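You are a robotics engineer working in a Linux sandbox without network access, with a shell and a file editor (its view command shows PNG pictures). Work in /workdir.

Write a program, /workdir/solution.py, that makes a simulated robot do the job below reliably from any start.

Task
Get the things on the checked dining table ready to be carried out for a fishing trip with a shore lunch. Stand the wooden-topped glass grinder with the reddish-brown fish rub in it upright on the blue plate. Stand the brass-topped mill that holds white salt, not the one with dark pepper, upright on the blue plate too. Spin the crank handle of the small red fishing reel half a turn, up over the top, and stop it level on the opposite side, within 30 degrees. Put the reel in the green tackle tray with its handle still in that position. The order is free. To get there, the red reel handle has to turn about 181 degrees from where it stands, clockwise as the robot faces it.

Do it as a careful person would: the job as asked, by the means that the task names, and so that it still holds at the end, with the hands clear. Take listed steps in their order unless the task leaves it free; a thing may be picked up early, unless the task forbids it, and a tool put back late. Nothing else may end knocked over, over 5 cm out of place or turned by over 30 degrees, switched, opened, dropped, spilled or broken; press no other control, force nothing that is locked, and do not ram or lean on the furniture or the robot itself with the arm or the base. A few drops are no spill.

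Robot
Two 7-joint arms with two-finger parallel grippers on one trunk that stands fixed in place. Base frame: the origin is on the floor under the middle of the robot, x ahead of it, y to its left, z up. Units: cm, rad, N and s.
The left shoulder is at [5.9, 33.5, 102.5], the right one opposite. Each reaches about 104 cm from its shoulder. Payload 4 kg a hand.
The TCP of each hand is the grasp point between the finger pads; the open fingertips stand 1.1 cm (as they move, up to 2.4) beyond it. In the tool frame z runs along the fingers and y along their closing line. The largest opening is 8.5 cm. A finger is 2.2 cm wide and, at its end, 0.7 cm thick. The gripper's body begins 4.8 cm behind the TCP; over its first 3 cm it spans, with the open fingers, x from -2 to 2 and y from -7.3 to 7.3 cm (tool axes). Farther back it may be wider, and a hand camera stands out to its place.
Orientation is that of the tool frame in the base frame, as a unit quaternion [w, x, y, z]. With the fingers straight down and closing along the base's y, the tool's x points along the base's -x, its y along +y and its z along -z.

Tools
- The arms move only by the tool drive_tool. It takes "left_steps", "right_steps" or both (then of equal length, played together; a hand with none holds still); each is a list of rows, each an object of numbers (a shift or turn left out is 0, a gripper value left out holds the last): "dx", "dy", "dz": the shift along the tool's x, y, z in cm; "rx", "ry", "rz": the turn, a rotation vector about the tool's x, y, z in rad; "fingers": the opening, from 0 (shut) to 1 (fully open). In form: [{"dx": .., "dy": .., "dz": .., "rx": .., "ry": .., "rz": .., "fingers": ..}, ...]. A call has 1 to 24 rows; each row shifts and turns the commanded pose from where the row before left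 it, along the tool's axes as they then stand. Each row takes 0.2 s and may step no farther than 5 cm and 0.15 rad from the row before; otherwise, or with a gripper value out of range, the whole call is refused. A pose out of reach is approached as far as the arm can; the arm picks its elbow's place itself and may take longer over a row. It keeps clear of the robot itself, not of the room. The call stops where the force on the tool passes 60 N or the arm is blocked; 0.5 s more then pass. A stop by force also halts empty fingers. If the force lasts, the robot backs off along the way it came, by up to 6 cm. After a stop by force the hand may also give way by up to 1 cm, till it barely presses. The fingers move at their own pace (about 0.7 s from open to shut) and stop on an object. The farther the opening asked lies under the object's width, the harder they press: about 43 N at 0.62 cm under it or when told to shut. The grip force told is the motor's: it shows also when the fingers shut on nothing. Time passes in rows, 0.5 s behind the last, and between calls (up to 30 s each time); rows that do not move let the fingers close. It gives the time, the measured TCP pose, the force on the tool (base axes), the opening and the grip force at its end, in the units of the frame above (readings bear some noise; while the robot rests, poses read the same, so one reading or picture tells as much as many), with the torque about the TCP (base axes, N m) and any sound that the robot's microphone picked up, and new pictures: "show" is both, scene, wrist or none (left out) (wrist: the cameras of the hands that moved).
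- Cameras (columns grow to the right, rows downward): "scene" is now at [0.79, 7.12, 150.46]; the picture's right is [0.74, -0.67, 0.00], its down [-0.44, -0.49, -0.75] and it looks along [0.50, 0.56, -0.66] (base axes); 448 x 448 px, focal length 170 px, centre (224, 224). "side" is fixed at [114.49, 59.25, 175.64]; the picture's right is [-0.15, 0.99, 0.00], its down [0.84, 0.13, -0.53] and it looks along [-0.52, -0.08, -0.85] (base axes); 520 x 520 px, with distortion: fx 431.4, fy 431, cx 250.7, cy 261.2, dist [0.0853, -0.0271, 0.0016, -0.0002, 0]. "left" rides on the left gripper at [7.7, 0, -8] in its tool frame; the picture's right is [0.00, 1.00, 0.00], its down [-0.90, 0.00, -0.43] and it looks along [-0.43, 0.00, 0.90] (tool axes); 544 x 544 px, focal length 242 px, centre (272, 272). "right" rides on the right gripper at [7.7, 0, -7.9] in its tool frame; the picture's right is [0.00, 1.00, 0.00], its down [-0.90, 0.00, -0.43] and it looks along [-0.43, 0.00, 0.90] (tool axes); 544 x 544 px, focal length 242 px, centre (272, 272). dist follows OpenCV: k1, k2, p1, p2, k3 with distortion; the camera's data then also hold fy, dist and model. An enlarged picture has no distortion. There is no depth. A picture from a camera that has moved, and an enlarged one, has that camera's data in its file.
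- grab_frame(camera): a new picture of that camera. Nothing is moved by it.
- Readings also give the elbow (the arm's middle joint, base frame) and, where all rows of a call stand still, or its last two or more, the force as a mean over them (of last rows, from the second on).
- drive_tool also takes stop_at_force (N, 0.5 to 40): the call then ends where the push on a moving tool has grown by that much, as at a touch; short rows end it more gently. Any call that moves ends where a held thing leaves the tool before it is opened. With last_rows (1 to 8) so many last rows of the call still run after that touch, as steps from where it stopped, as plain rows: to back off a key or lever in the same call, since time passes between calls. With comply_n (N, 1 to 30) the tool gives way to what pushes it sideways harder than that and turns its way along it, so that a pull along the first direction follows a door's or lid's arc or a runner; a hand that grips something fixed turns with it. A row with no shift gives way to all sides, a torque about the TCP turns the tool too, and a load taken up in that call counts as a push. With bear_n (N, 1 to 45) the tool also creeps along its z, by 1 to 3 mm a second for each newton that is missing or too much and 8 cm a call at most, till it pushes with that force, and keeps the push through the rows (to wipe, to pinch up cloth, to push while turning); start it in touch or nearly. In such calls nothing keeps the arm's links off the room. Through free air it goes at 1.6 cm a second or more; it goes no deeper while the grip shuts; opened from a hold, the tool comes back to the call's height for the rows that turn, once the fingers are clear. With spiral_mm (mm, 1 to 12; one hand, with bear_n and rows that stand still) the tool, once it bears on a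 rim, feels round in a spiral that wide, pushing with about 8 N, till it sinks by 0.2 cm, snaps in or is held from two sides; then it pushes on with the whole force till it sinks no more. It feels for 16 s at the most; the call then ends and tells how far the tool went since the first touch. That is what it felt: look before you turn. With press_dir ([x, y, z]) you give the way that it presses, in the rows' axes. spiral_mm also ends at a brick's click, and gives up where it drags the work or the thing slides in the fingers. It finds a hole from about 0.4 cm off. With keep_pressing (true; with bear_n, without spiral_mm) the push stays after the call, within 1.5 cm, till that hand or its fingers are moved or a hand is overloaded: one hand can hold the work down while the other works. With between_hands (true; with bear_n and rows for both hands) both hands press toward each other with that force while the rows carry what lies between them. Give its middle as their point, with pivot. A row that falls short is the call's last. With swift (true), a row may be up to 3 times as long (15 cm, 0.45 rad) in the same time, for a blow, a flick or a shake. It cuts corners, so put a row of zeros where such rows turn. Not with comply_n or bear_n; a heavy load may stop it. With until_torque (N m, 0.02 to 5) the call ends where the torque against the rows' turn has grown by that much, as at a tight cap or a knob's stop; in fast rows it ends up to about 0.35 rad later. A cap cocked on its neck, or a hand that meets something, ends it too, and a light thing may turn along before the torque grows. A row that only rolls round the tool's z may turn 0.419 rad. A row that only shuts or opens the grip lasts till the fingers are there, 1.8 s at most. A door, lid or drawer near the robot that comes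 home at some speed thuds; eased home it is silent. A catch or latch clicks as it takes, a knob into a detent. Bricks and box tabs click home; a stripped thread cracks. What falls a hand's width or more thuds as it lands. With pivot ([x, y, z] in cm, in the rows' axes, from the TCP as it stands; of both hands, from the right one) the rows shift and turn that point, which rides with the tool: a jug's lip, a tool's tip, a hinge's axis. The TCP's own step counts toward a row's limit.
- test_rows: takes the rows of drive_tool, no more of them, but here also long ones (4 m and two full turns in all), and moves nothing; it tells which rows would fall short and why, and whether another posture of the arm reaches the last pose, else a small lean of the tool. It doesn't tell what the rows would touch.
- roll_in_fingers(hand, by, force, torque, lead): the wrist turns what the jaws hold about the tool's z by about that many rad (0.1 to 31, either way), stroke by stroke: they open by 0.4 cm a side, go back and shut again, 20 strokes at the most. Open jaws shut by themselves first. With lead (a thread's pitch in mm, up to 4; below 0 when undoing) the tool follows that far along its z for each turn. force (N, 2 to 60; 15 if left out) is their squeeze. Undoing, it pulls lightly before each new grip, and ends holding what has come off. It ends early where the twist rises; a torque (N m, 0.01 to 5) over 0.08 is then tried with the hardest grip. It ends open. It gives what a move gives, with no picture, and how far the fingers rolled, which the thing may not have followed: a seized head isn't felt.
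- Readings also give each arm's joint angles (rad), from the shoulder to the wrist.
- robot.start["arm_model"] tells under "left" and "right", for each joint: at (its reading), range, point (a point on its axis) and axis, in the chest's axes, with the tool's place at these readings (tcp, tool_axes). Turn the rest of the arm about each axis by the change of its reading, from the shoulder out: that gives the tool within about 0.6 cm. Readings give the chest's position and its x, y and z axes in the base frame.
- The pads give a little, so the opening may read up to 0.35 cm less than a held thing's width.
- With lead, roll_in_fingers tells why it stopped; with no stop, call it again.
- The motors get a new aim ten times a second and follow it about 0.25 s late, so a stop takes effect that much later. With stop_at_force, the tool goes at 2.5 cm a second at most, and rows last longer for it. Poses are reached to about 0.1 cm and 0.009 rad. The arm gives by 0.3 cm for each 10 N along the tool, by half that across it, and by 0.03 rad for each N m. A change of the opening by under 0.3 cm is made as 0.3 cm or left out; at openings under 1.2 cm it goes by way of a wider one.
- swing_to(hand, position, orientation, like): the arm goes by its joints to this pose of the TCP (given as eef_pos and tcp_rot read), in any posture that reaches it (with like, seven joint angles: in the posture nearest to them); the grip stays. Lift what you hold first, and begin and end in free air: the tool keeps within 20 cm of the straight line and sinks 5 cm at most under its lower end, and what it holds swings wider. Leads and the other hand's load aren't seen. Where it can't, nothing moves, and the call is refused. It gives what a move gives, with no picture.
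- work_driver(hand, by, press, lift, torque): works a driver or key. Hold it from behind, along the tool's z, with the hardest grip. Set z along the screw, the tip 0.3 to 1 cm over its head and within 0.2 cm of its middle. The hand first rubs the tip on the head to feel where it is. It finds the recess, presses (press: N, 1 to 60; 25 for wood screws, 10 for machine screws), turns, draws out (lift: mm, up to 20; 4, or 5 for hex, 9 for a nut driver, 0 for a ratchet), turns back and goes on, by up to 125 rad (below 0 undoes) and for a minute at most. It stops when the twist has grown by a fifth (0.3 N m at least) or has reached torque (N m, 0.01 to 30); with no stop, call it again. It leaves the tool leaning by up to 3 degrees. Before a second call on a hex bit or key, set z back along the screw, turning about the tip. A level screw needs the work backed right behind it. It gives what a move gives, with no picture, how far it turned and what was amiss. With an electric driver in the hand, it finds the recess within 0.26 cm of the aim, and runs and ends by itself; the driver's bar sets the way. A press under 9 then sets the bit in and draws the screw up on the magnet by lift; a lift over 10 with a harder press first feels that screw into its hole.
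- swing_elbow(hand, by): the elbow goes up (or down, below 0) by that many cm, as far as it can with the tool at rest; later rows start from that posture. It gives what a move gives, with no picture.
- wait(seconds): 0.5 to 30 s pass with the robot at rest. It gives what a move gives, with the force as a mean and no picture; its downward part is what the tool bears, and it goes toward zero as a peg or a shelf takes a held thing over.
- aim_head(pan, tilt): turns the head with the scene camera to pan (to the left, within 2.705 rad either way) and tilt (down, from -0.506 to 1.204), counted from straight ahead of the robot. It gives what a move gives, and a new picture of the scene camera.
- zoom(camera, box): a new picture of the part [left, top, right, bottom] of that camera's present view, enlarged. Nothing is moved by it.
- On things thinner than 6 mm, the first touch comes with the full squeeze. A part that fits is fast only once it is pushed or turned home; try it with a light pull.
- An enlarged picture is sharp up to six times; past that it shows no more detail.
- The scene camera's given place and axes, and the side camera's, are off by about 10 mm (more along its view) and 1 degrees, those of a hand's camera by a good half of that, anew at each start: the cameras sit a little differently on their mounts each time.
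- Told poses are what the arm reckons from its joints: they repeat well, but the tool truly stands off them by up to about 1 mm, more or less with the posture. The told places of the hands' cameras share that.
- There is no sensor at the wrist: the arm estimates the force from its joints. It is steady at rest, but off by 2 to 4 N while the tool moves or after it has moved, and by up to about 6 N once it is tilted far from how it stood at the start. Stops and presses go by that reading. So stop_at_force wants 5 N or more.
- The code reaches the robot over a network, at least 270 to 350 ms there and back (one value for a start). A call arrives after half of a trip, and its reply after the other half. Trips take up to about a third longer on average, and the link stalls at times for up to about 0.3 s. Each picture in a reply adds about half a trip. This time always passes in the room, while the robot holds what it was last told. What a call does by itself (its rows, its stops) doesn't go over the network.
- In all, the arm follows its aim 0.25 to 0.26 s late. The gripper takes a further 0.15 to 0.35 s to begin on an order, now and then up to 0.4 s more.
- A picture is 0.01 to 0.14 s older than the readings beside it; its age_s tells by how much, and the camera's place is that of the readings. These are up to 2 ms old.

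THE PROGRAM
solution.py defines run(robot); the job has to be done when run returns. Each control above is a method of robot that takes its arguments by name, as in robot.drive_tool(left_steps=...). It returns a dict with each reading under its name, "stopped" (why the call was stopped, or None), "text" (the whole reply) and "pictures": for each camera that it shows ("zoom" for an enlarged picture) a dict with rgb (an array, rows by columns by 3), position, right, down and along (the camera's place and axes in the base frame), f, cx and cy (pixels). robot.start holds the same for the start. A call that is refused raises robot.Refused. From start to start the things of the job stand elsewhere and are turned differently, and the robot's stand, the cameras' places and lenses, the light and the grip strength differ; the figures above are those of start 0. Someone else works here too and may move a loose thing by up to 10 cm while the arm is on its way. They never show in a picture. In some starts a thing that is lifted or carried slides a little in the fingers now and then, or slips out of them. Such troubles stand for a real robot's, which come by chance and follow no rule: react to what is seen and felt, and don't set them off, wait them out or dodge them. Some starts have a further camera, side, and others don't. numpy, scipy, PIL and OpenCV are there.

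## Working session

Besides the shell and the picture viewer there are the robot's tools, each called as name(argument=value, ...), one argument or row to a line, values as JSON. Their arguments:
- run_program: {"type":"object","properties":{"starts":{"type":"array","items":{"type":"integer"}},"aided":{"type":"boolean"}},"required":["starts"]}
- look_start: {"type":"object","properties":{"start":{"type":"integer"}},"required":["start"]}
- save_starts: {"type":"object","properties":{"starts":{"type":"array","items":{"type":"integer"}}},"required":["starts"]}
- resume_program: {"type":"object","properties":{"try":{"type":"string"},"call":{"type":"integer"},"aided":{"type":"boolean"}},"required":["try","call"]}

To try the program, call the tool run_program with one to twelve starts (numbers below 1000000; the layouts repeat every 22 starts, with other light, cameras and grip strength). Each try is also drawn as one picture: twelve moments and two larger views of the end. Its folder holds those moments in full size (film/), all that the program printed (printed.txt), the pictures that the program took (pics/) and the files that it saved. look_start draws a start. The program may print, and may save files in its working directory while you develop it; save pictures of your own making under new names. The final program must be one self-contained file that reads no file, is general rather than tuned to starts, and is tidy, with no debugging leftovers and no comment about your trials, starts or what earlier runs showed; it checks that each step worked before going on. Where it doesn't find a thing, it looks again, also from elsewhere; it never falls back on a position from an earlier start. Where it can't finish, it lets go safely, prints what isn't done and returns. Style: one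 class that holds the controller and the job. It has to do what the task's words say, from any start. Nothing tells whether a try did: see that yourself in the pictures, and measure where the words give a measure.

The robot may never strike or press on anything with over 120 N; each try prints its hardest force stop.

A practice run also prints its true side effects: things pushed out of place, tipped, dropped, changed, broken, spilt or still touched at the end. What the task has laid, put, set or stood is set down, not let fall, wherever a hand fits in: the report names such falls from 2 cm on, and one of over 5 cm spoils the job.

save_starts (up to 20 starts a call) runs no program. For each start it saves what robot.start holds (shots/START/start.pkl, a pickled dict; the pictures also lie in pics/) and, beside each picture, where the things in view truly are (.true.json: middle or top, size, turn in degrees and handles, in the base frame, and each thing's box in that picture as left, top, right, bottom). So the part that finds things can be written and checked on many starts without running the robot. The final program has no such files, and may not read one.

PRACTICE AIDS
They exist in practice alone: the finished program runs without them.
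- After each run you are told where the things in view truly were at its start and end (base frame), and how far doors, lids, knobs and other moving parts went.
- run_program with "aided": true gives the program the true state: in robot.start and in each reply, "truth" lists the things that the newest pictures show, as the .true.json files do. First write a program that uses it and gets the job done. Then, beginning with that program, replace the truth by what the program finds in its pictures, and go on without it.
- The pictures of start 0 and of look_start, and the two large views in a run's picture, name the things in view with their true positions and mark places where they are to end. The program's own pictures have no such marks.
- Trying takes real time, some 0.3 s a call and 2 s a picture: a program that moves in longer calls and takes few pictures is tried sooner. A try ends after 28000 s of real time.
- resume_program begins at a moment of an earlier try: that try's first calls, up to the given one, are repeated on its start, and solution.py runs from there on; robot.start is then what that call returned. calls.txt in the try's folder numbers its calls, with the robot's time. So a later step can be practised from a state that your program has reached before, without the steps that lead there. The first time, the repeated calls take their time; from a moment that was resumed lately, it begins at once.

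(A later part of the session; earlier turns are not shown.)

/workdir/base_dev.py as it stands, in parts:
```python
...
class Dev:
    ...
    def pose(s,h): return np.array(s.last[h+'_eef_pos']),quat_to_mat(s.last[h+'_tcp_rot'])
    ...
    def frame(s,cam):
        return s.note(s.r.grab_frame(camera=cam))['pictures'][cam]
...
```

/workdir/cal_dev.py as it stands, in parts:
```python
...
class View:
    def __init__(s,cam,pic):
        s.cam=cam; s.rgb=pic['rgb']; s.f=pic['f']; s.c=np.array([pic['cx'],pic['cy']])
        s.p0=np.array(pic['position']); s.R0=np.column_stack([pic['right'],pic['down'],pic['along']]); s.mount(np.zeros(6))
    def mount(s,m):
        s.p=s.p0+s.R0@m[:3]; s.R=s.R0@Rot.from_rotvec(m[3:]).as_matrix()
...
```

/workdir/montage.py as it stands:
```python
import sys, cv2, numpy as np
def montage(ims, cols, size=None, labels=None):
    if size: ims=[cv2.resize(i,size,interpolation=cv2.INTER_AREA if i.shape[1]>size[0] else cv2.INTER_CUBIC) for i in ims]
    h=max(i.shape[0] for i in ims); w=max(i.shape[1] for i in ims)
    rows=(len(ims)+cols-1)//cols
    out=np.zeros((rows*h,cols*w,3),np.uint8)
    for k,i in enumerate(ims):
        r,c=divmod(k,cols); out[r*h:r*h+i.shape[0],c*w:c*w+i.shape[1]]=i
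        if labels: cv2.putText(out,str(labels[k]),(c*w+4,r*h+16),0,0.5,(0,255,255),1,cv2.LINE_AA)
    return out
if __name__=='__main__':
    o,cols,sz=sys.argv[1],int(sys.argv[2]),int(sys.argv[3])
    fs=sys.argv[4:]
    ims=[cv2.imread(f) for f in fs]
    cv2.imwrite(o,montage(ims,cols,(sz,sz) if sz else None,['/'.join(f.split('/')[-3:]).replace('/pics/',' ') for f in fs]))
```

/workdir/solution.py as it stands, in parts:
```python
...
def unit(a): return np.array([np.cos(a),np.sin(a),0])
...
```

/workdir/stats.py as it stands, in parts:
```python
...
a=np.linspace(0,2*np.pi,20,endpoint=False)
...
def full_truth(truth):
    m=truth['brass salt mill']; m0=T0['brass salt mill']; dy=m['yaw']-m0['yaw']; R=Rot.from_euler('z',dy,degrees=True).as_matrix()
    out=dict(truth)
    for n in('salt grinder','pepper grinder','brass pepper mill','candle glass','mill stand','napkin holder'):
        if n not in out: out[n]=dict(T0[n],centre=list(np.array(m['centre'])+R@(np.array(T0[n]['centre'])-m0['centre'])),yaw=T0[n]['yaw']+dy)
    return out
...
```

```bash
cd /workdir; mkdir -p src; cat > src/a_head.py <<'E'
"""Get the shore-lunch things ready: grinder and salt mill onto the plate, reel cranked and into the tray.

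Lengths are in cm and angles in rad, in the base frame. A pose is a pair (position, rotation matrix).
A thing's own frame has its origin in the middle of its foot and z up. The reel's y is its crank's
axis, with the crank on the minus side; the crank's angle is 0 towards -x and pi/2 at the top.
"""
from itertools import product
from types import SimpleNamespace

import cv2
import numpy as np
from scipy import ndimage
from scipy.optimize import least_squares
from scipy.spatial import cKDTree
from scipy.spatial.transform import Rotation
from scipy.special import expit

UP = np.array([0.0, 0.0, 1.0])
HANDS = ("left", "right")
USUAL_TABLE_HEIGHT = 76.0

FULL_OPENING = 8.5
CAMERA_IN_TOOL = np.array([7.7, 0.0, -8.0])

CRANK_AXIS_HEIGHT = 4.0
CRANK_RADIUS = 2.3
KNOB_Y = -6.1


class Trouble(Exception):
    """A step did not work out; the scene has to be looked at anew."""


# ---------------------------------------------------------------- geometry

def level(heading):
    """The level unit vector at this heading."""
    return np.array([np.cos(heading), np.sin(heading), 0.0])


def heading_of(vector):
    return np.arctan2(vector[1], vector[0])


def turn(rotation_vector):
    return cv2.Rodrigues(np.asarray(rotation_vector, float))[0]


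def turn_of(rotation):
    return Rotation.from_matrix(rotation).as_rotvec()


def wrap(angle):
    return (angle + np.pi) % (2 * np.pi) - np.pi


def apart(a, b):
    """The level distance between two points."""
    return float(np.hypot(a[0] - b[0], a[1] - b[1]))


def compose(a, b):
    return a[0] + a[1] @ b[0], a[1] @ b[1]


def inverse(pose):
    return -pose[1].T @ pose[0], pose[1].T


def shifted(pose, by):
    return pose[0] + by, pose[1]


def backed(pose, distance):
    """The tool pose drawn back along its fingers."""
    return shifted(pose, -distance * pose[1][:, 2])


def tool_frame(heading, tilt):
    """Fingers leaning by tilt from straight down towards heading, closing level, camera on top."""
    z = np.sin(tilt) * level(heading) - np.cos(tilt) * UP
    x = np.cos(tilt) * level(heading) + np.sin(tilt) * UP
    return np.column_stack([x, np.cross(z, x), z])


def between(a, b, step, step_turn):
    """Evenly spaced poses after a, up to and with b."""
    rotation = turn_of(b[1] @ a[1].T)
    count = int(np.ceil(max(np.linalg.norm(b[0] - a[0]) / step, np.linalg.norm(rotation) / step_turn, 1)))
    return [(a[0] + (b[0] - a[0]) * k / count, turn(rotation * k / count) @ a[1]) for k in range(1, count + 1)]


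def plane_grid(low, high, step, z):
    x, y = np.meshgrid(np.arange(low[0], high[0], step), np.arange(low[1], high[1], step), indexing="ij")
    return np.stack([x, y, np.full_like(x, z)], -1)


def box(xs, ys, zs):
    return np.array(list(product(xs, ys, zs)), float)


def lathe(*profile, sides=20):
    """Points on a body of revolution about z, from (radius, height) pairs."""
    angles = np.linspace(0, 2 * np.pi, sides, endpoint=False)
    return np.concatenate([np.c_[r * np.cos(angles), r * np.sin(angles), np.full(sides, z)] for r, z in profile])


def axle(height, *profile, x=0.0):
    """Points on a body of revolution about a level axis along y, from (radius, y) pairs."""
    return lathe(*profile)[:, [0, 2, 1]] + [x, 0, height]


# ---------------------------------------------------------------- the things and the hand

# Convex parts, each with the colour that it shows (None: no telling colour).
SHAPES = {
    "plate": [("blue", lathe((11.15, 2.1), sides=48))],
    "tray": [("green", box((-10.9, 10.9), (-7.9, 7.9), (0, 3)))],
    "grinder": [("wood", lathe((1.95, 8.5), (2.35, 9.5), (2.35, 10.5), (1.9, 11.2), (0.6, 11.6))),
                (None, lathe((2.25, 0), (2.35, 6), (1.9, 8.2)))],
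    "mill": [("brass", lathe((3.45, 5.2), (3.5, 5.7), (2.2, 6.6), (0.7, 7.0))),
             (None, lathe((3.3, 0), (3.2, 5.1)))],
    "reel": [("red", axle(3.75, (2.98, -2.8), (2.98, -1.9))),
             ("red", axle(3.75, (2.98, 1.9), (2.98, 2.8))),
             (None, axle(3.75, (2.35, -1.9), (2.35, 1.9))),
             (None, axle(CRANK_AXIS_HEIGHT, (0.85, -4.7), (0.85, -2.8)))],
}
KNOB = axle(0, (0.35, -4.8), (0.72, KNOB_Y), (0.35, -6.7))


def thing_at(kind, position, yaw=0.0):
    return SimpleNamespace(kind=kind, pose=(np.array(position, float), turn(yaw * UP)), crank=None)


def changed(thing, **changes):
    return SimpleNamespace(**{**vars(thing), **changes})


def crank_pin(angle):
    """Where the knob's axis passes y = 0 in the reel's frame."""
    return np.array([-CRANK_RADIUS * np.cos(angle), 0, CRANK_AXIS_HEIGHT + CRANK_RADIUS * np.sin(angle)])


def parts_of(thing):
    """The thing's convex parts in the base frame, as (colour, points)."""
    parts = SHAPES[thing.kind]
    if thing.crank is not None:
        parts = parts + [("wood", KNOB + crank_pin(thing.crank))]
    return [(colour, thing.pose[0] + points @ thing.pose[1].T) for colour, points in parts]


def finger_reach(gap):
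    """How far the fingertips stand beyond the TCP at this opening."""
    return 2.4 - 1.3 * (max(gap - 1, 0) / (FULL_OPENING - 1)) ** 2


def hand_outline(gap):
    """Convex parts that cover what a hand's camera sees of its gripper, in the tool frame."""
    tip, half = finger_reach(gap), gap / 2
    parts = [box((-3.0, 3.3), (-3.6, 3.6), (-7.0, -6.0))]
    for side in (np.array([1, 1, 1]), np.array([1, -1, 1])):
        root = box((-1.5, 2.0), (half - 0.2, half + 3.0), (tip - 3.7,))
        parts.append(side * box((-1.25, 1.25), (half - 0.15, half + 1.5), (tip - 4.0, tip + 0.15)))
        parts.append(side * np.r_[root, box((-1.2, 1.2), (half, half + 1.5), (tip - 1.0,))])
        parts.append(side * np.r_[root, box((-2.0, 2.2), (0.4, 7.4), (-7.5,))])
    return parts


E
cat > src/b_vision.py <<'E'
# ---------------------------------------------------------------- pictures

def make_view(camera, picture, tool=None, gap=None):
    """A picture with its camera's told pose and, for a hand's camera, the tool's pose and opening."""
    rgb, focal, centre = picture["rgb"], picture["f"], np.array([picture["cx"], picture["cy"]])
    if picture.get("dist") is not None:
        lens = np.array([[focal, 0, centre[0]], [0, picture.get("fy", focal), centre[1]], [0, 0, 1]])
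        plain = np.array([[focal, 0, centre[0]], [0, focal, centre[1]], [0, 0, 1]])
        rgb = cv2.undistort(rgb, lens, np.asarray(picture["dist"], float), None, plain)
    axes = np.column_stack([picture["right"], picture["down"], picture["along"]])
    told = np.array(picture["position"], float), Rotation.from_matrix(axes).as_matrix()
    view = SimpleNamespace(camera=camera, rgb=rgb, focal=focal, centre=centre - 0.5, told=told, pose=told,
                           tool=tool, gap=gap)
    mark_hand(view)
    return view


def remount(view, mount):
    """Correct the told pose by the camera's shift and turn on its mount."""
    view.pose = compose(view.told, (mount[:3], turn(mount[3:])))


def mark_hand(view):
    """Note which pixels the camera's own gripper leaves open."""
    hidden = np.zeros(view.rgb.shape[:2], np.uint8)
    if view.tool is not None:
        for points in hand_outline(view.gap):
            paint(hidden, project(view, view.tool[0] + points @ view.tool[1].T), 1)
    view.open = 1 - hidden.astype(np.float32)


def project(view, points):
    local = (points - view.pose[0]) @ view.pose[1]
    return view.centre + view.focal * local[..., :2] / np.maximum(local[..., 2:], 0.5)


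def depth_of(view, point):
    return (point - view.pose[0]) @ view.pose[1][:, 2]


def on_plane(view, pixels, z):
    """Where the pixels' rays meet the level plane at height z."""
    slopes = (pixels - view.centre) / view.focal
    rays = np.concatenate([slopes, np.ones_like(slopes[..., :1])], -1) @ view.pose[1].T
    return view.pose[0] + rays * (z - view.pose[0][2]) / rays[..., 2:]


def sample(view, image, points):
    """The image's values at a 2D array of points; 0 outside of it."""
    pixels = np.clip(project(view, points), -9, 9999).astype(np.float32)
    return cv2.remap(image, pixels[..., 0], pixels[..., 1], cv2.INTER_LINEAR)


def paint(canvas, pixels, value):
    """Fill the convex hull of the pixels."""
    hull = cv2.convexHull(np.round(np.clip(pixels, -4000, 4000) * 16).astype(np.int32))
    cv2.fillConvexPoly(canvas, hull, value, cv2.LINE_8, 4)


def blur(image, sigma):
    return cv2.GaussianBlur(image, (0, 0), sigma)


def tints(logs):
    """Redness, blueness and lightness from logarithmic colour."""
    return np.stack([logs[..., 0] - logs[..., 1], logs[..., 2] - logs[..., 1], logs[..., 1]], -1)


def mark_colours(view, cloth):
    """Balance the picture on the cloth's half-tone checks and rate each pixel for the things' colours."""
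    tint = tints(np.log(blur(view.rgb.astype(np.float32), 0.7) + 6))
    grid = plane_grid(view.pose[0] - 70, view.pose[0] + 70, 0.7, cloth.z)
    shade, plain = cloth_shades(cloth, grid)
    usable = (shade == 1) & plain & on_cloth(cloth, grid) & (sample(view, view.open, grid) > 0.99)
    seen = sample(view, tint, grid)[usable]
    white = np.array([0.25, -0.05, 5.0])
    for spread in (0.25, 0.12):
        alike = np.all(np.abs(seen - white)[:, :2] < spread, axis=1)
        if alike.sum() > 30:
            white = np.median(seen[alike], axis=0)
    view.tint = (tint - white - [0.03, -0.15, 0.2]).astype(np.float32)
    red, blue = view.tint[..., 0], view.tint[..., 1]
    view.colours = {
        "red": expit((red + 0.6 * np.minimum(blue, 0) - 0.6) / 0.12),
        "green": expit((-red - 0.2) / 0.06) * expit((-blue - 0.05) / 0.06),
        "blue": expit((blue - 0.36) / 0.05),
        "brass": expit((-blue - 0.5) / 0.08) * expit((red + 0.1) / 0.05) * expit((0.8 - red) / 0.05),
        "wood": expit((-blue - 0.14) / 0.04) * expit((blue + 0.62) / 0.06)
                * expit((red - 0.02) / 0.04) * expit((0.55 - red) / 0.05),
    }


# ---------------------------------------------------------------- the checked cloth

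def find_checks(view, z):
    """Pixels of the middles of the cloth's whole blue checks."""
    step = 0.2
    grid = plane_grid(view.pose[0] - 120, view.pose[0] + 120, step, z)
    rgb = sample(view, view.rgb.astype(np.float32), grid) + 9
    seen = sample(view, view.open, grid) > 0.99
    blue = ((rgb[..., 2] > 1.22 * rgb[..., 0]) & seen).astype(np.uint8)
    blue = cv2.morphologyEx(blue, cv2.MORPH_OPEN, np.ones((3, 3), np.uint8))
    cut_off = cv2.dilate((~seen).astype(np.uint8), np.ones((7, 7), np.uint8))
    middles = []
    for contour in cv2.findContours(blue, cv2.RETR_EXTERNAL, cv2.CHAIN_APPROX_NONE)[0]:
        short, long = np.sort(cv2.minAreaRect(contour)[1]) * step
        moments = cv2.moments(contour)
        square = 4 < short and long < min(7, short + 0.7) and moments["m00"] * step ** 2 > 0.85 * short * long
        if square and not cut_off[contour[:, 0, 1], contour[:, 0, 0]].any():
            middles.append(grid[0, 0] + step * np.array([moments["m01"], moments["m10"], 0]) / moments["m00"])
    return project(view, np.reshape(middles, (-1, 3)))


def find_pad_marks(views):
    """Find the light strips beside the open finger pads: points in the tool frame, and their pixels."""
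    view = views[0]
    light = np.log(blur(np.mean([v.rgb[..., 1] for v in views], axis=0).astype(np.float32), 0.6) + 10)
    along, across = np.linspace(-2.2, 0.7, 16), np.linspace(4.52, 4.86, 6)
    edges = [(box((1.1,), (4.4 * side,), along), [0, 0.06 * side, 0]) for side in (1, -1)]
    edges += [(box((1.1,), across * side, (-2.55,)), [0, 0, 0.09]) for side in (1, -1)]
    best = np.zeros(3)
    for step in (0.07, 0.015):
        shifts = best + box(*[step * np.arange(-7, 8)] * 3)
        contrast = 0
        for points, inward in edges:
            bright, dark = (sample(view, light, view.tool[0] + (shifts[:, None] + points + offset) @ view.tool[1].T)
                            for offset in (np.array(inward), -np.array(inward)))
            contrast = contrast + np.mean(bright - dark, axis=1) / len(edges)
        best = shifts[np.argmax(contrast)]
    if contrast.max() < 0.2:
        return np.zeros((0, 3)), np.zeros((0, 2))
    marks = box((1.1,), (-4.4, 4.4), (-2.55, 0.7))
    return marks, project(view, view.tool[0] + (marks + best) @ view.tool[1].T)


def calibrate(views):
    """Find each hand camera's seat on its mount, and the cloth, from checks seen in several views."""
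    checks = [find_checks(view, USUAL_TABLE_HEIGHT) for view in views]
    eyes = np.concatenate([np.tile(view.pose[0], (len(found), 1)) for view, found in zip(views, checks)])
    own = {hand: [view for view in views if view.camera == hand] for hand in HANDS}
    usual = np.r_[np.zeros(12), USUAL_TABLE_HEIGHT]
    spread = np.r_[np.tile([0.6, 0.6, 0.9, 0.01, 0.01, 0.01], 2), 2.0]

    def places(unknowns):
        for view in views:
            remount(view, unknowns[:6] if view.camera == HANDS[0] else unknowns[6:12])
        return np.concatenate([on_plane(view, found, unknowns[12]) for view, found in zip(views, checks)])

    def errors(unknowns, pairs, pad_marks):
        points = places(unknowns)
        blurring = np.sum((points - eyes) ** 2, axis=1)[pairs].mean(axis=1, keepdims=True) / 150 ** 2
        terms = [(points[pairs[:, 0], :2] - points[pairs[:, 1], :2]) / blurring, (unknowns - usual) / spread]
        for hand, (marks, pixels) in pad_marks.items():
            view = own[hand][0]
            terms += [project(view, view.tool[0] + marks @ view.tool[1].T) - pixels] * 6
        return np.concatenate([term.ravel() for term in terms])

    unknowns, pad_marks = usual, {}
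    for gate in (3.5, 1.5, 0.7):
        pairs = cKDTree(places(unknowns)).query_pairs(gate, output_type="ndarray")
        if len(pairs) < 40:
            raise Trouble("too little of the checked cloth is in view")
        if gate < 1:
            pad_marks = {hand: find_pad_marks(own[hand]) for hand in HANDS}
        unknowns = least_squares(errors, unknowns, loss="soft_l1", x_scale=spread, args=(pairs, pad_marks)).x
    points = places(unknowns)
    return dict(zip(HANDS, unknowns[:12].reshape(2, 6))), fit_cloth(points[np.unique(pairs)])


def fit_cloth(checks):
    """The lattice of the blue checks, and how far it extends."""
    points = checks[:, :2]
    pairs = cKDTree(points).query_pairs(13, output_type="ndarray")
    steps = (points[pairs[:, 0]] - points[pairs[:, 1]]) @ [1, 1j]
    steps = steps[np.abs(steps) > 8]
    basis = np.median(np.abs(steps)) * turn(np.angle(np.mean(steps ** 4)) / 4 * UP)[:2, :2].T
    origin = points[np.argmin(np.linalg.norm(points - points.mean(axis=0), axis=1))]
    for _ in range(3):
        cells = np.round((points - origin) @ np.linalg.inv(basis))
        solution = np.linalg.lstsq(np.c_[cells, np.ones(len(cells))], points, rcond=None)[0]
        basis, origin = solution[:2], solution[2]
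    return SimpleNamespace(z=checks[0, 2], origin=origin, to_cells=np.linalg.inv(basis),
                           low=cells.min(axis=0) - 0.25, high=cells.max(axis=0) + 0.25)


def cloth_shades(cloth, points):
    """The cloth's shade at the points (0 cream, 1 half-tone, 2 blue), and where it is clear of a border."""
    cells = (points[..., :2] - cloth.origin) @ cloth.to_cells
    offset = np.abs(cells - np.round(cells))
    return (offset < 0.25).sum(axis=-1), np.all(np.abs(offset - 0.25) > 0.035, axis=-1)


def on_cloth(cloth, points, beyond=0.0):
    """Whether the points lie among the blue checks that were seen, or within so many periods of them."""
    cells = (points[..., :2] - cloth.origin) @ cloth.to_cells
    return np.all((cells > cloth.low - beyond) & (cells < cloth.high + beyond), axis=-1)


def bare_cloth(view, cloth, grid, ignored):
    """Where on the table's grid this view shows the cloth's pattern, and where it can tell at all."""
    seen = (sample(view, view.open * (1 - ignored), grid) > 0.99) & on_cloth(cloth, grid, 0.5)
    shade, plain = cloth_shades(cloth, grid)
    usable = seen & plain
    if any(np.sum(usable & (shade == k)) < 50 for k in range(3)):
        return np.zeros_like(seen), np.zeros_like(seen)
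    actual = np.log(sample(view, blur(view.rgb.astype(np.float32), 0.7), grid) + 40)
    expected = np.array([np.median(actual[usable & (shade == k)], axis=0) for k in range(3)])[shade]
    weight = usable.astype(np.float32)[..., None]
    share = cv2.blur(weight, (11, 11))

    def mean(image):
        return cv2.blur(image * weight, (11, 11)) / (share[..., None] + 1e-6)

    def covariance(a, b):
        return (mean(a * b) - mean(a) * mean(b)).mean(axis=-1)

    own, model = covariance(actual, actual), covariance(expected, expected)
    matches = ((covariance(actual, expected) > 0.85 * np.sqrt(np.abs(own * model)))
               & (own < 2.2 * model) & (own > 0.3 * model) & (share > 0.35) & (model > 5e-4))
    return seen & (cv2.dilate(matches.astype(np.uint8), np.ones((9, 9), np.uint8)) > 0), seen


def carve_heights(views, cloth, grid, things):
    """Heights over the grid of whatever hides the cloth from nearly all views, apart from the known things."""
    step = grid[1, 0, 0] - grid[0, 0, 0]
    maps = []
    for view in views:
        known = np.zeros(view.open.shape, np.uint8)
        for thing in things:
            paint(known, project(view, np.concatenate([points for _, points in parts_of(thing)])), 1)
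        known = cv2.dilate(known, np.ones((7, 7), np.uint8))
        maps.append(np.dstack([*bare_cloth(view, cloth, grid, known), np.zeros(grid.shape[:2])]).astype(np.uint8))
    heights = np.zeros(grid.shape[:2])
    standing = on_cloth(cloth, grid)
    for height in np.arange(2.0, 26.0):
        counts = 0
        for view, bare in zip(views, maps):
            scale = (view.pose[0][2] - cloth.z) / (view.pose[0][2] - cloth.z - height)
            row, column = (1 - scale) * (view.pose[0][:2] - grid[0, 0, :2]) / step
            counts = counts + cv2.warpAffine(bare, np.array([[scale, 0, column], [0, scale, row]]), heights.shape[::-1],
                                             flags=cv2.INTER_NEAREST | cv2.WARP_INVERSE_MAP)
        standing &= (counts[..., 0] <= 0.15 * counts[..., 1]) & (counts[..., 1] >= 2)
        heights[standing] = height + 0.5
    return heights


# ---------------------------------------------------------------- finding and fitting things

def draw(view, parts, shape, corner=(0, 0), scale=1.0):
    """Render parts, far ones first: each pixel gets its part's number, counted from 1."""
    canvas = np.zeros(shape, np.uint8)
    distances = [np.linalg.norm(points.mean(axis=0) - view.pose[0]) for _, points in parts]
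    for k in np.argsort(distances)[::-1]:
        paint(canvas, (project(view, parts[k][1]) - corner) * scale, int(k) + 1)
    return canvas


def cut_window(view, thing, others, margin):
    """The view's colour evidence round the thing, with what the hand or nearer things hide left out."""
    points = np.concatenate([part for _, part in parts_of(thing)])
    depth = depth_of(view, points.mean(axis=0))
    if depth < 3:
        return None
    per_cm = view.focal / depth
    pixels = project(view, points)
    corner = pixels.min(axis=0) - margin * per_cm
    extent = pixels.max(axis=0) + margin * per_cm - corner
    scale = 170 / extent.max()
    size = tuple(int(n) + 1 for n in extent * scale)
    warp = np.array([[scale, 0, -corner[0] * scale], [0, scale, -corner[1] * scale]])
    nearer = [part for other in others if other.kind not in ("plate", "tray") for part in parts_of(other)
              if 3 < depth_of(view, part[1].mean(axis=0)) < depth - 1.5]
    inside = cv2.warpAffine(np.ones_like(view.open), warp, size) * (draw(view, nearer, size[::-1], corner, scale) == 0)
    unhidden = cv2.warpAffine(view.open, warp, size)
    window = SimpleNamespace(view=view, corner=corner, scale=scale, shape=size[::-1], maps={})
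    for colour in {colour for colour, _ in parts_of(thing)} - {None}:
        rating = cv2.warpAffine(view.colours[colour], warp, size)
        valid = inside * np.maximum(unhidden, rating > 0.7)
        sigma = max(0.5 * per_cm * scale, 3.0)
        surround = blur(rating * valid, sigma) / (blur(valid, sigma) + 1e-3)
        evidence = valid * (rating - surround + 0.3 * (rating - 0.5))
        window.maps[colour] = SimpleNamespace(rating=rating, valid=valid, evidence=evidence.ravel(), sigma=sigma)
    return window if inside.mean() > 0.15 else None


def agreement(windows, thing):
    """How well the thing's coloured parts cover their colours' evidence."""
    parts = parts_of(thing)
    total = 0.0
    for window in windows:
        numbers = draw(window.view, parts, window.shape, window.corner, window.scale).ravel()
        for colour, maps in window.maps.items():
            sums = np.bincount(numbers, maps.evidence, len(parts) + 1)[1:]
            total += sum(value for value, part in zip(sums, parts) if part[0] == colour)
    return total


def quality(windows, thing, colour=None):
    """The share of the thing's visible coloured parts that shows the colour, less the share round them."""
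    parts = parts_of(thing)
    colour = colour or parts[0][0]
    shows = np.array([False] + [part[0] == colour for part in parts])
    sums = np.zeros((2, 2))
    for window in windows:
        maps = window.maps[colour]
        inner = shows[draw(window.view, parts, window.shape, window.corner, window.scale)]
        rim = (blur(inner.astype(np.float32), maps.sigma) > 0.1) & ~inner
        sums += [[np.sum((maps.rating * maps.valid)[area]), np.sum(maps.valid[area])] for area in (inner, rim)]
    return sums[0, 0] / (sums[0, 1] + 30) - sums[1, 0] / (sums[1, 1] + 30)


def refine(views, thing, freedoms, others=(), reach=0.8):
    """Fit the thing to the views by a pattern search; each freedom moves it by about a cm for a unit."""
    windows = [window for view in views if (window := cut_window(view, thing, others, 1.5 + 2 * reach))]
    best = agreement(windows, thing)
    step = reach
    while windows and step > 0.03:
        for _ in range(5):
            before = best
            for freedom, amount in product(freedoms, (step, -step)):
                trial = freedom(thing, amount)
                score = agreement(windows, trial)
                if score > best:
                    thing, best = trial, score
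            if best == before:
                break
        step /= 2
    return changed(thing, quality=quality(windows, thing), score=best,
                   knob_quality=0.0 if thing.crank is None else quality(windows, thing, "wood"))


def sliding(direction):
    return lambda thing, amount: changed(thing, pose=shifted(thing.pose, amount * np.asarray(direction, float)))


def spinning(axis, about=(0, 0, 0), lever=4.0):
    """The freedom to turn about an axis of the base frame through a point of the thing's own frame."""
    def freedom(thing, amount):
        position, rotation = thing.pose
        turned = turn(np.asarray(axis) * amount / lever) @ rotation
        return changed(thing, pose=(position + (rotation - turned) @ about, turned))
    return freedom


def cranking(thing, amount):
    return changed(thing, crank=thing.crank + amount / CRANK_RADIUS)


def level_freedoms(thing):
    """The ways in which a standing thing may have moved."""
    freedoms = [sliding((1, 0, 0)), sliding((0, 1, 0))]
    if thing.kind in ("tray", "reel"):
        freedoms.append(spinning(UP, lever=10.0 if thing.kind == "tray" else 4.0))
    return freedoms + ([] if thing.crank is None else [cranking])


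def colour_peaks(views, cloth, colour, height, radius, least, near=None):
    """Places on the table where the views agree on a patch of this colour at this height, best first."""
    step = 0.5
    middle, half = (np.zeros(2), 135) if near is None else (near[:2], 16 + radius)
    grid = plane_grid(middle - half, middle + half, step, cloth.z + height)
    seen = [sample(view, view.open, grid) for view in views]
    total = sum(sample(view, view.colours[colour], grid) * weight for view, weight in zip(views, seen))
    disc = cv2.getStructuringElement(cv2.MORPH_ELLIPSE, (2 * int(radius / step) + 1,) * 2).astype(np.float32)
    total, count = (cv2.filter2D(image, -1, disc / disc.sum()) for image in (total, sum(seen)))
    rating = total / np.maximum(count, min(2.5, 0.6 * len(views))) * on_cloth(cloth, grid, 0.6)
    peaks = []
    while rating.max() > least and len(peaks) < 5:
        peak = grid[np.unravel_index(np.argmax(rating), rating.shape)]
        rating[np.linalg.norm(grid - peak, axis=-1) < 2 * radius] = 0
        peaks.append(peak - height * UP)
    return peaks


def find_crank(views, reel, others=()):
    """Tell on which side of the reel the knob is and at what angle, and fit the whole reel."""
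    trials = []
    for flip in (0, np.pi):
        side = changed(reel, pose=(reel.pose[0], reel.pose[1] @ turn(flip * UP)), crank=0.0)
        windows = [window for view in views if (window := cut_window(view, side, others, 3.0))]
        for angle in np.radians(np.arange(-90, 270, 12)):
            trial = changed(side, crank=angle)
            trials.append((quality(windows, trial, "wood"), trial))
    reel = max(trials, key=lambda trial: trial[0])[1]
    return refine(views, reel, level_freedoms(reel), others, reach=0.3)


# For each kind: the height and radius of its patch of colour, the least share of that patch,
# the turns to try, and the least quality of a fit.
SEARCHES = {
    "plate": (2.1, 9.0, 0.6, (0,), 0.35),
    "tray": (2.0, 7.0, 0.6, np.radians((0, 45, 90, 135)), 0.6),
    "mill": (7.5, 2.5, 0.4, (0,), 0.35),
    "grinder": (10.0, 2.0, 0.3, (0,), 0.3),
    "reel": (4.0, 3.0, 0.25, np.radians((0, 45, 90, 135)), 0.45),
}


def find_standing(views, cloth, kind, others, near=None):
    """All standing things of this kind that the views show, best first."""
    height, radius, least, yaws, good = SEARCHES[kind]
    found = []
    for peak in colour_peaks(views, cloth, SHAPES[kind][0][0], height, radius, least, near):
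        if kind == "grinder" and any(other.kind == "mill" and apart(other.pose[0], peak) < 4.5 for other in others):
            continue
        closest = sorted(views, key=lambda view: np.linalg.norm(view.pose[0] - peak))
        chosen = [view for view in closest if sample(view, view.open, (peak + height * UP)[None, None]) > 0.5][:6]
        fits = []
        for yaw in yaws:
            thing = thing_at(kind, peak + (1.5 * UP if kind == "mill" else 0), yaw)
            fits.append(refine(chosen[:3] if len(yaws) > 1 else chosen, thing, level_freedoms(thing), others + found, 1.0))
        thing = max(fits, key=lambda fit: fit.quality)
        rising = [] if kind in ("plate", "tray") else [sliding(UP)]
        thing = refine(chosen, thing, level_freedoms(thing) + rising, others + found, 0.5)
        fresh = all(apart(thing.pose[0], other.pose[0]) > 3.5 for other in found)
        if thing.quality > good and fresh and -1.0 < thing.pose[0][2] - cloth.z < 3.2:
            found.append(find_crank(chosen, thing, others) if kind == "reel" else thing)
    return sorted(found, key=lambda thing: -thing.quality)


def filling(views, thing, others):
    """The tints that the views show through the glass of a grinder or mill."""
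    glass = lathe((1.6, 1.0), (1.6, 3.8)) if thing.kind == "grinder" else lathe((2.7, 1.2), (2.7, 3.8))
    parts = [(None, thing.pose[0] + glass @ thing.pose[1].T), parts_of(thing)[0]]
    parts += [part for other in others if other.kind not in ("plate", "tray") for part in parts_of(other)]
    seen = [view.tint[(draw(view, [part for part in parts if depth_of(view, part[1][0]) > 3], view.open.shape) == 1)
                      & (view.open > 0)] for view in views if depth_of(view, parts[0][1][0]) > 3]
    return np.concatenate([np.zeros((0, 3))] + seen)


E
cat > test_vision.py <<'E'
import pickle,sys,glob,time
exec(open('src/a_head.py').read()+open('src/b_vision.py').read())
from stats import full_truth
from montage import montage
def load(run):
    raw,truth=pickle.load(open(run+'/survey.pkl','rb'))
    V=[make_view(c,p,t,8.5) for c,p,t in raw if c in HANDS]
    mounts,cloth=calibrate(V)
    for v in V: mark_hand(v); mark_colours(v,cloth)
    return V,mounts,cloth,full_truth(truth)
NAMES={'plate':['enamel plate'],'tray':['sorting tray'],'mill':['brass salt mill','brass pepper mill'],'grinder':['spice grinder','salt grinder','pepper grinder'],'reel':['casting reel']}
def compare(t,truth):
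    n=min(NAMES[t.kind],key=lambda n:apart(truth[n]['centre'],t.pose[0])); T=truth[n]
    e=t.pose[0]-np.r_[T['centre'][:2],T['foot_top_z'][0]]
    s='%-18s err %s q %.2f'%(n,np.round(e,2),t.quality)
    if t.kind=='tray': s+=' yaw %.1f'%((np.degrees(heading_of(t.pose[1][:,0]))-T['yaw']+90)%180-90)
    if t.kind=='reel': s+=' yaw %.1f crank %.0f kq %.2f'%(np.degrees(wrap(heading_of(t.pose[1][:,0])-np.radians(T['yaw']))),np.degrees(t.crank),t.knob_quality)
    return s
if __name__=='__main__':
  for run in sys.argv[1:]:
    t0=time.time(); V,mounts,cloth,truth=load(run); print(run,round(cloth.z,2),round(time.time()-t0,1))
    things=[]
    for kind in SEARCHES:
        F=find_standing(V,cloth,kind,things); things+=F
    for t in things:
        s=compare(t,truth)
        if t.kind in('mill','grinder'):
            f=filling(V,t,[o for o in things if o is not t]); s+=' n %d r %s l %s'%(len(f),np.round(np.percentile(f[:,0],[25,50,75,90]),2),np.round(np.percentile(f[:,2],[25,50,75]),2))
        print('  ',s)
    print('  ',round(time.time()-t0,1))
E
python3 test_vision.py runs/009_start{22,27,38}
```

```text
runs/009_start22 75.99 2.0
   enamel plate       err [ 0.   -0.15 -0.01] q 0.42
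   sorting tray       err [ 0.04  0.06 -0.01] q 0.91 yaw 0.0
   brass pepper mill  err [-0.14 -0.16 -0.08] q 0.69 n 2073 r [-0.03  0.02  0.12  0.25] l [-1.52 -1.33 -1.17]
   brass salt mill    err [ 0.19  0.14 -0.14] q 0.56 n 2841 r [-0.03  0.01  0.04  0.13] l [-0.88 -0.7  -0.58]
   spice grinder      err [ 0.25 -0.02  0.36] q 0.73 n 2598 r [0.16 0.27 0.35 0.4 ] l [-1.16 -0.96 -0.79]
   pepper grinder     err [ 0.19  0.14 -0.33] q 0.64 n 1727 r [0.01 0.06 0.11 0.21] l [-1.31 -1.11 -0.92]
   salt grinder       err [ 0.27 -0.15  0.14] q 0.45 n 2697 r [-0.04 -0.02  0.06  0.2 ] l [-1.08 -0.76 -0.38]
   casting reel       err [ 0.   -0.02 -0.26] q 0.70 yaw -0.7 crank 15 kq 0.53
   7.1
runs/009_start27 75.97 2.1
   enamel plate       err [-0.03 -0.15 -0.03] q 0.49
   sorting tray       err [ 0.05  0.12 -0.03] q 0.92 yaw -0.1
   brass pepper mill  err [ 0.19  0.04 -0.53] q 0.72 n 1763 r [-0.03  0.02  0.07  0.15] l [-1.48 -1.3  -1.04]
   brass salt mill    err [ 0.29 -0.09 -0.28] q 0.57 n 3770 r [-0.05  0.    0.04  0.11] l [-0.83 -0.68 -0.53]
   spice grinder      err [ 0.29 -0.11  0.09] q 0.76 n 3373 r [0.05 0.17 0.26 0.35] l [-1.25 -1.04 -0.63]
   pepper grinder     err [ 0.36  0.   -0.28] q 0.58 n 1867 r [-0.08  0.06  0.13  0.21] l [-1.25 -0.8   0.1 ]
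   salt grinder       err [ 0.42  0.04 -0.1 ] q 0.41 n 3345 r [-0.06 -0.01  0.06  0.16] l [-1.03 -0.77 -0.45]
   casting reel       err [ 0.07  0.05 -0.25] q 0.65 yaw -1.0 crank 8 kq 0.49
   7.4
runs/009_start38 75.98 1.9
   enamel plate       err [ 0.01  0.21 -0.02] q 0.47
   sorting tray       err [ 0.06  0.1  -0.02] q 0.90 yaw -0.1
   brass pepper mill  err [-0.11 -0.09 -0.45] q 0.74 n 1688 r [0.02 0.08 0.16 0.26] l [-1.57 -1.35 -1.15]
   brass salt mill    err [ 0.2  -0.17 -0.33] q 0.62 n 3264 r [-0.03  0.01  0.05  0.11] l [-0.87 -0.72 -0.57]
   spice grinder      err [ 0.07 -0.3   0.11] q 0.76 n 3433 r [0.18 0.28 0.35 0.4 ] l [-1.2  -1.04 -0.89]
   pepper grinder     err [-0.2  -0.02 -0.02] q 0.57 n 1930 r [-0.11  0.09  0.16  0.23] l [-1.41 -0.97  0.01]
   salt grinder       err [ 0.27 -0.25 -0.02] q 0.39 n 3685 r [-0.05 -0.01  0.07  0.1 ] l [-0.99 -0.61 -0.22]
   6.4
```

```bash
cd /workdir && ls && wc -l src/*.py && cat src/a_head.py
```

```text
base_dev.py
cal_dev.py
dims.py
fing.py
hull2.py
hull_dev.py
montage.py
pics
runs
shots
show_close.py
show_survey.py
solution.py
src
start0
stats.py
survey.py
test_vision.py
v
  168 src/a_head.py
  430 src/b_vision.py
  598 total
"""Get the shore-lunch things ready: grinder and salt mill onto the plate, reel cranked and into the tray.

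Lengths are in cm and angles in rad, in the base frame. A pose is a pair (position, rotation matrix).
A thing's own frame has its origin in the middle of its foot and z up. The reel's y is its crank's
axis, with the crank on the minus side; the crank's angle is 0 towards -x and pi/2 at the top.
"""
from itertools import product
from types import SimpleNamespace

import cv2
import numpy as np
from scipy import ndimage
from scipy.optimize import least_squares
from scipy.spatial import cKDTree
from scipy.spatial.transform import Rotation
from scipy.special import expit

UP = np.array([0.0, 0.0, 1.0])
HANDS = ("left", "right")
USUAL_TABLE_HEIGHT = 76.0

FULL_OPENING = 8.5
CAMERA_IN_TOOL = np.array([7.7, 0.0, -8.0])

CRANK_AXIS_HEIGHT = 4.0
CRANK_RADIUS = 2.3
KNOB_Y = -6.1


class Trouble(Exception):
    """A step did not work out; the scene has to be looked at anew."""


# ---------------------------------------------------------------- geometry

def level(heading):
    """The level unit vector at this heading."""
    return np.array([np.cos(heading), np.sin(heading), 0.0])


def heading_of(vector):
    return np.arctan2(vector[1], vector[0])


def turn(rotation_vector):
    return cv2.Rodrigues(np.asarray(rotation_vector, float))[0]


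def turn_of(rotation):
    return Rotation.from_matrix(rotation).as_rotvec()


def wrap(angle):
    return (angle + np.pi) % (2 * np.pi) - np.pi


def apart(a, b):
    """The level distance between two points."""
    return float(np.hypot(a[0] - b[0], a[1] - b[1]))


def compose(a, b):
    return a[0] + a[1] @ b[0], a[1] @ b[1]


def inverse(pose):
    return -pose[1].T @ pose[0], pose[1].T


def shifted(pose, by):
    return pose[0] + by, pose[1]


def backed(pose, distance):
    """The tool pose drawn back along its fingers."""
    return shifted(pose, -distance * pose[1][:, 2])


def tool_frame(heading, tilt):
    """Fingers leaning by tilt from straight down towards heading, closing level, camera on top."""
    z = np.sin(tilt) * level(heading) - np.cos(tilt) * UP
    x = np.cos(tilt) * level(heading) + np.sin(tilt) * UP
    return np.column_stack([x, np.cross(z, x), z])


def between(a, b, step, step_turn):
    """Evenly spaced poses after a, up to and with b."""
    rotation = turn_of(b[1] @ a[1].T)
    count = int(np.ceil(max(np.linalg.norm(b[0] - a[0]) / step, np.linalg.norm(rotation) / step_turn, 1)))
    return [(a[0] + (b[0] - a[0]) * k / count, turn(rotation * k / count) @ a[1]) for k in range(1, count + 1)]


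def plane_grid(low, high, step, z):
    x, y = np.meshgrid(np.arange(low[0], high[0], step), np.arange(low[1], high[1], step), indexing="ij")
    return np.stack([x, y, np.full_like(x, z)], -1)


def box(xs, ys, zs):
    return np.array(list(product(xs, ys, zs)), float)


def lathe(*profile, sides=20):
    """Points on a body of revolution about z, from (radius, height) pairs."""
    angles = np.linspace(0, 2 * np.pi, sides, endpoint=False)
    return np.concatenate([np.c_[r * np.cos(angles), r * np.sin(angles), np.full(sides, z)] for r, z in profile])


def axle(height, *profile, x=0.0):
    """Points on a body of revolution about a level axis along y, from (radius, y) pairs."""
    return lathe(*profile)[:, [0, 2, 1]] + [x, 0, height]


# ---------------------------------------------------------------- the things and the hand

# Convex parts, each with the colour that it shows (None: no telling colour).
SHAPES = {
    "plate": [("blue", lathe((11.15, 2.1), sides=48))],
    "tray": [("green", box((-10.9, 10.9), (-7.9, 7.9), (0, 3)))],
    "grinder": [("wood", lathe((1.95, 8.5), (2.35, 9.5), (2.35, 10.5), (1.9, 11.2), (0.6, 11.6))),
                (None, lathe((2.25, 0), (2.35, 6), (1.9, 8.2)))],
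    "mill": [("brass", lathe((3.45, 5.2), (3.5, 5.7), (2.2, 6.6), (0.7, 7.0))),
             (None, lathe((3.3, 0), (3.2, 5.1)))],
    "reel": [("red", axle(3.75, (2.98, -2.8), (2.98, -1.9))),
             ("red", axle(3.75, (2.98, 1.9), (2.98, 2.8))),
             (None, axle(3.75, (2.35, -1.9), (2.35, 1.9))),
             (None, axle(CRANK_AXIS_HEIGHT, (0.85, -4.7), (0.85, -2.8)))],
}
KNOB = axle(0, (0.35, -4.8), (0.72, KNOB_Y), (0.35, -6.7))


def thing_at(kind, position, yaw=0.0):
    return SimpleNamespace(kind=kind, pose=(np.array(position, float), turn(yaw * UP)), crank=None)


def changed(thing, **changes):
    return SimpleNamespace(**{**vars(thing), **changes})


def crank_pin(angle):
    """Where the knob's axis passes y = 0 in the reel's frame."""
    return np.array([-CRANK_RADIUS * np.cos(angle), 0, CRANK_AXIS_HEIGHT + CRANK_RADIUS * np.sin(angle)])


def parts_of(thing):
    """The thing's convex parts in the base frame, as (colour, points)."""
    parts = SHAPES[thing.kind]
    if thing.crank is not None:
        parts = parts + [("wood", KNOB + crank_pin(thing.crank))]
    return [(colour, thing.pose[0] + points @ thing.pose[1].T) for colour, points in parts]


def finger_reach(gap):
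    """How far the fingertips stand beyond the TCP at this opening."""
    return 2.4 - 1.3 * (max(gap - 1, 0) / (FULL_OPENING - 1)) ** 2


def hand_outline(gap):
    """Convex parts that cover what a hand's camera sees of its gripper, in the tool frame."""
    tip, half = finger_reach(gap), gap / 2
    parts = [box((-3.0, 3.3), (-3.6, 3.6), (-7.0, -6.0))]
    for side in (np.array([1, 1, 1]), np.array([1, -1, 1])):
        root = box((-1.5, 2.0), (half - 0.2, half + 3.0), (tip - 3.7,))
        parts.append(side * box((-1.25, 1.25), (half - 0.15, half + 1.5), (tip - 4.0, tip + 0.15)))
        parts.append(side * np.r_[root, box((-1.2, 1.2), (half, half + 1.5), (tip - 1.0,))])
        parts.append(side * np.r_[root, box((-2.0, 2.2), (0.4, 7.4), (-7.5,))])
    return parts
```

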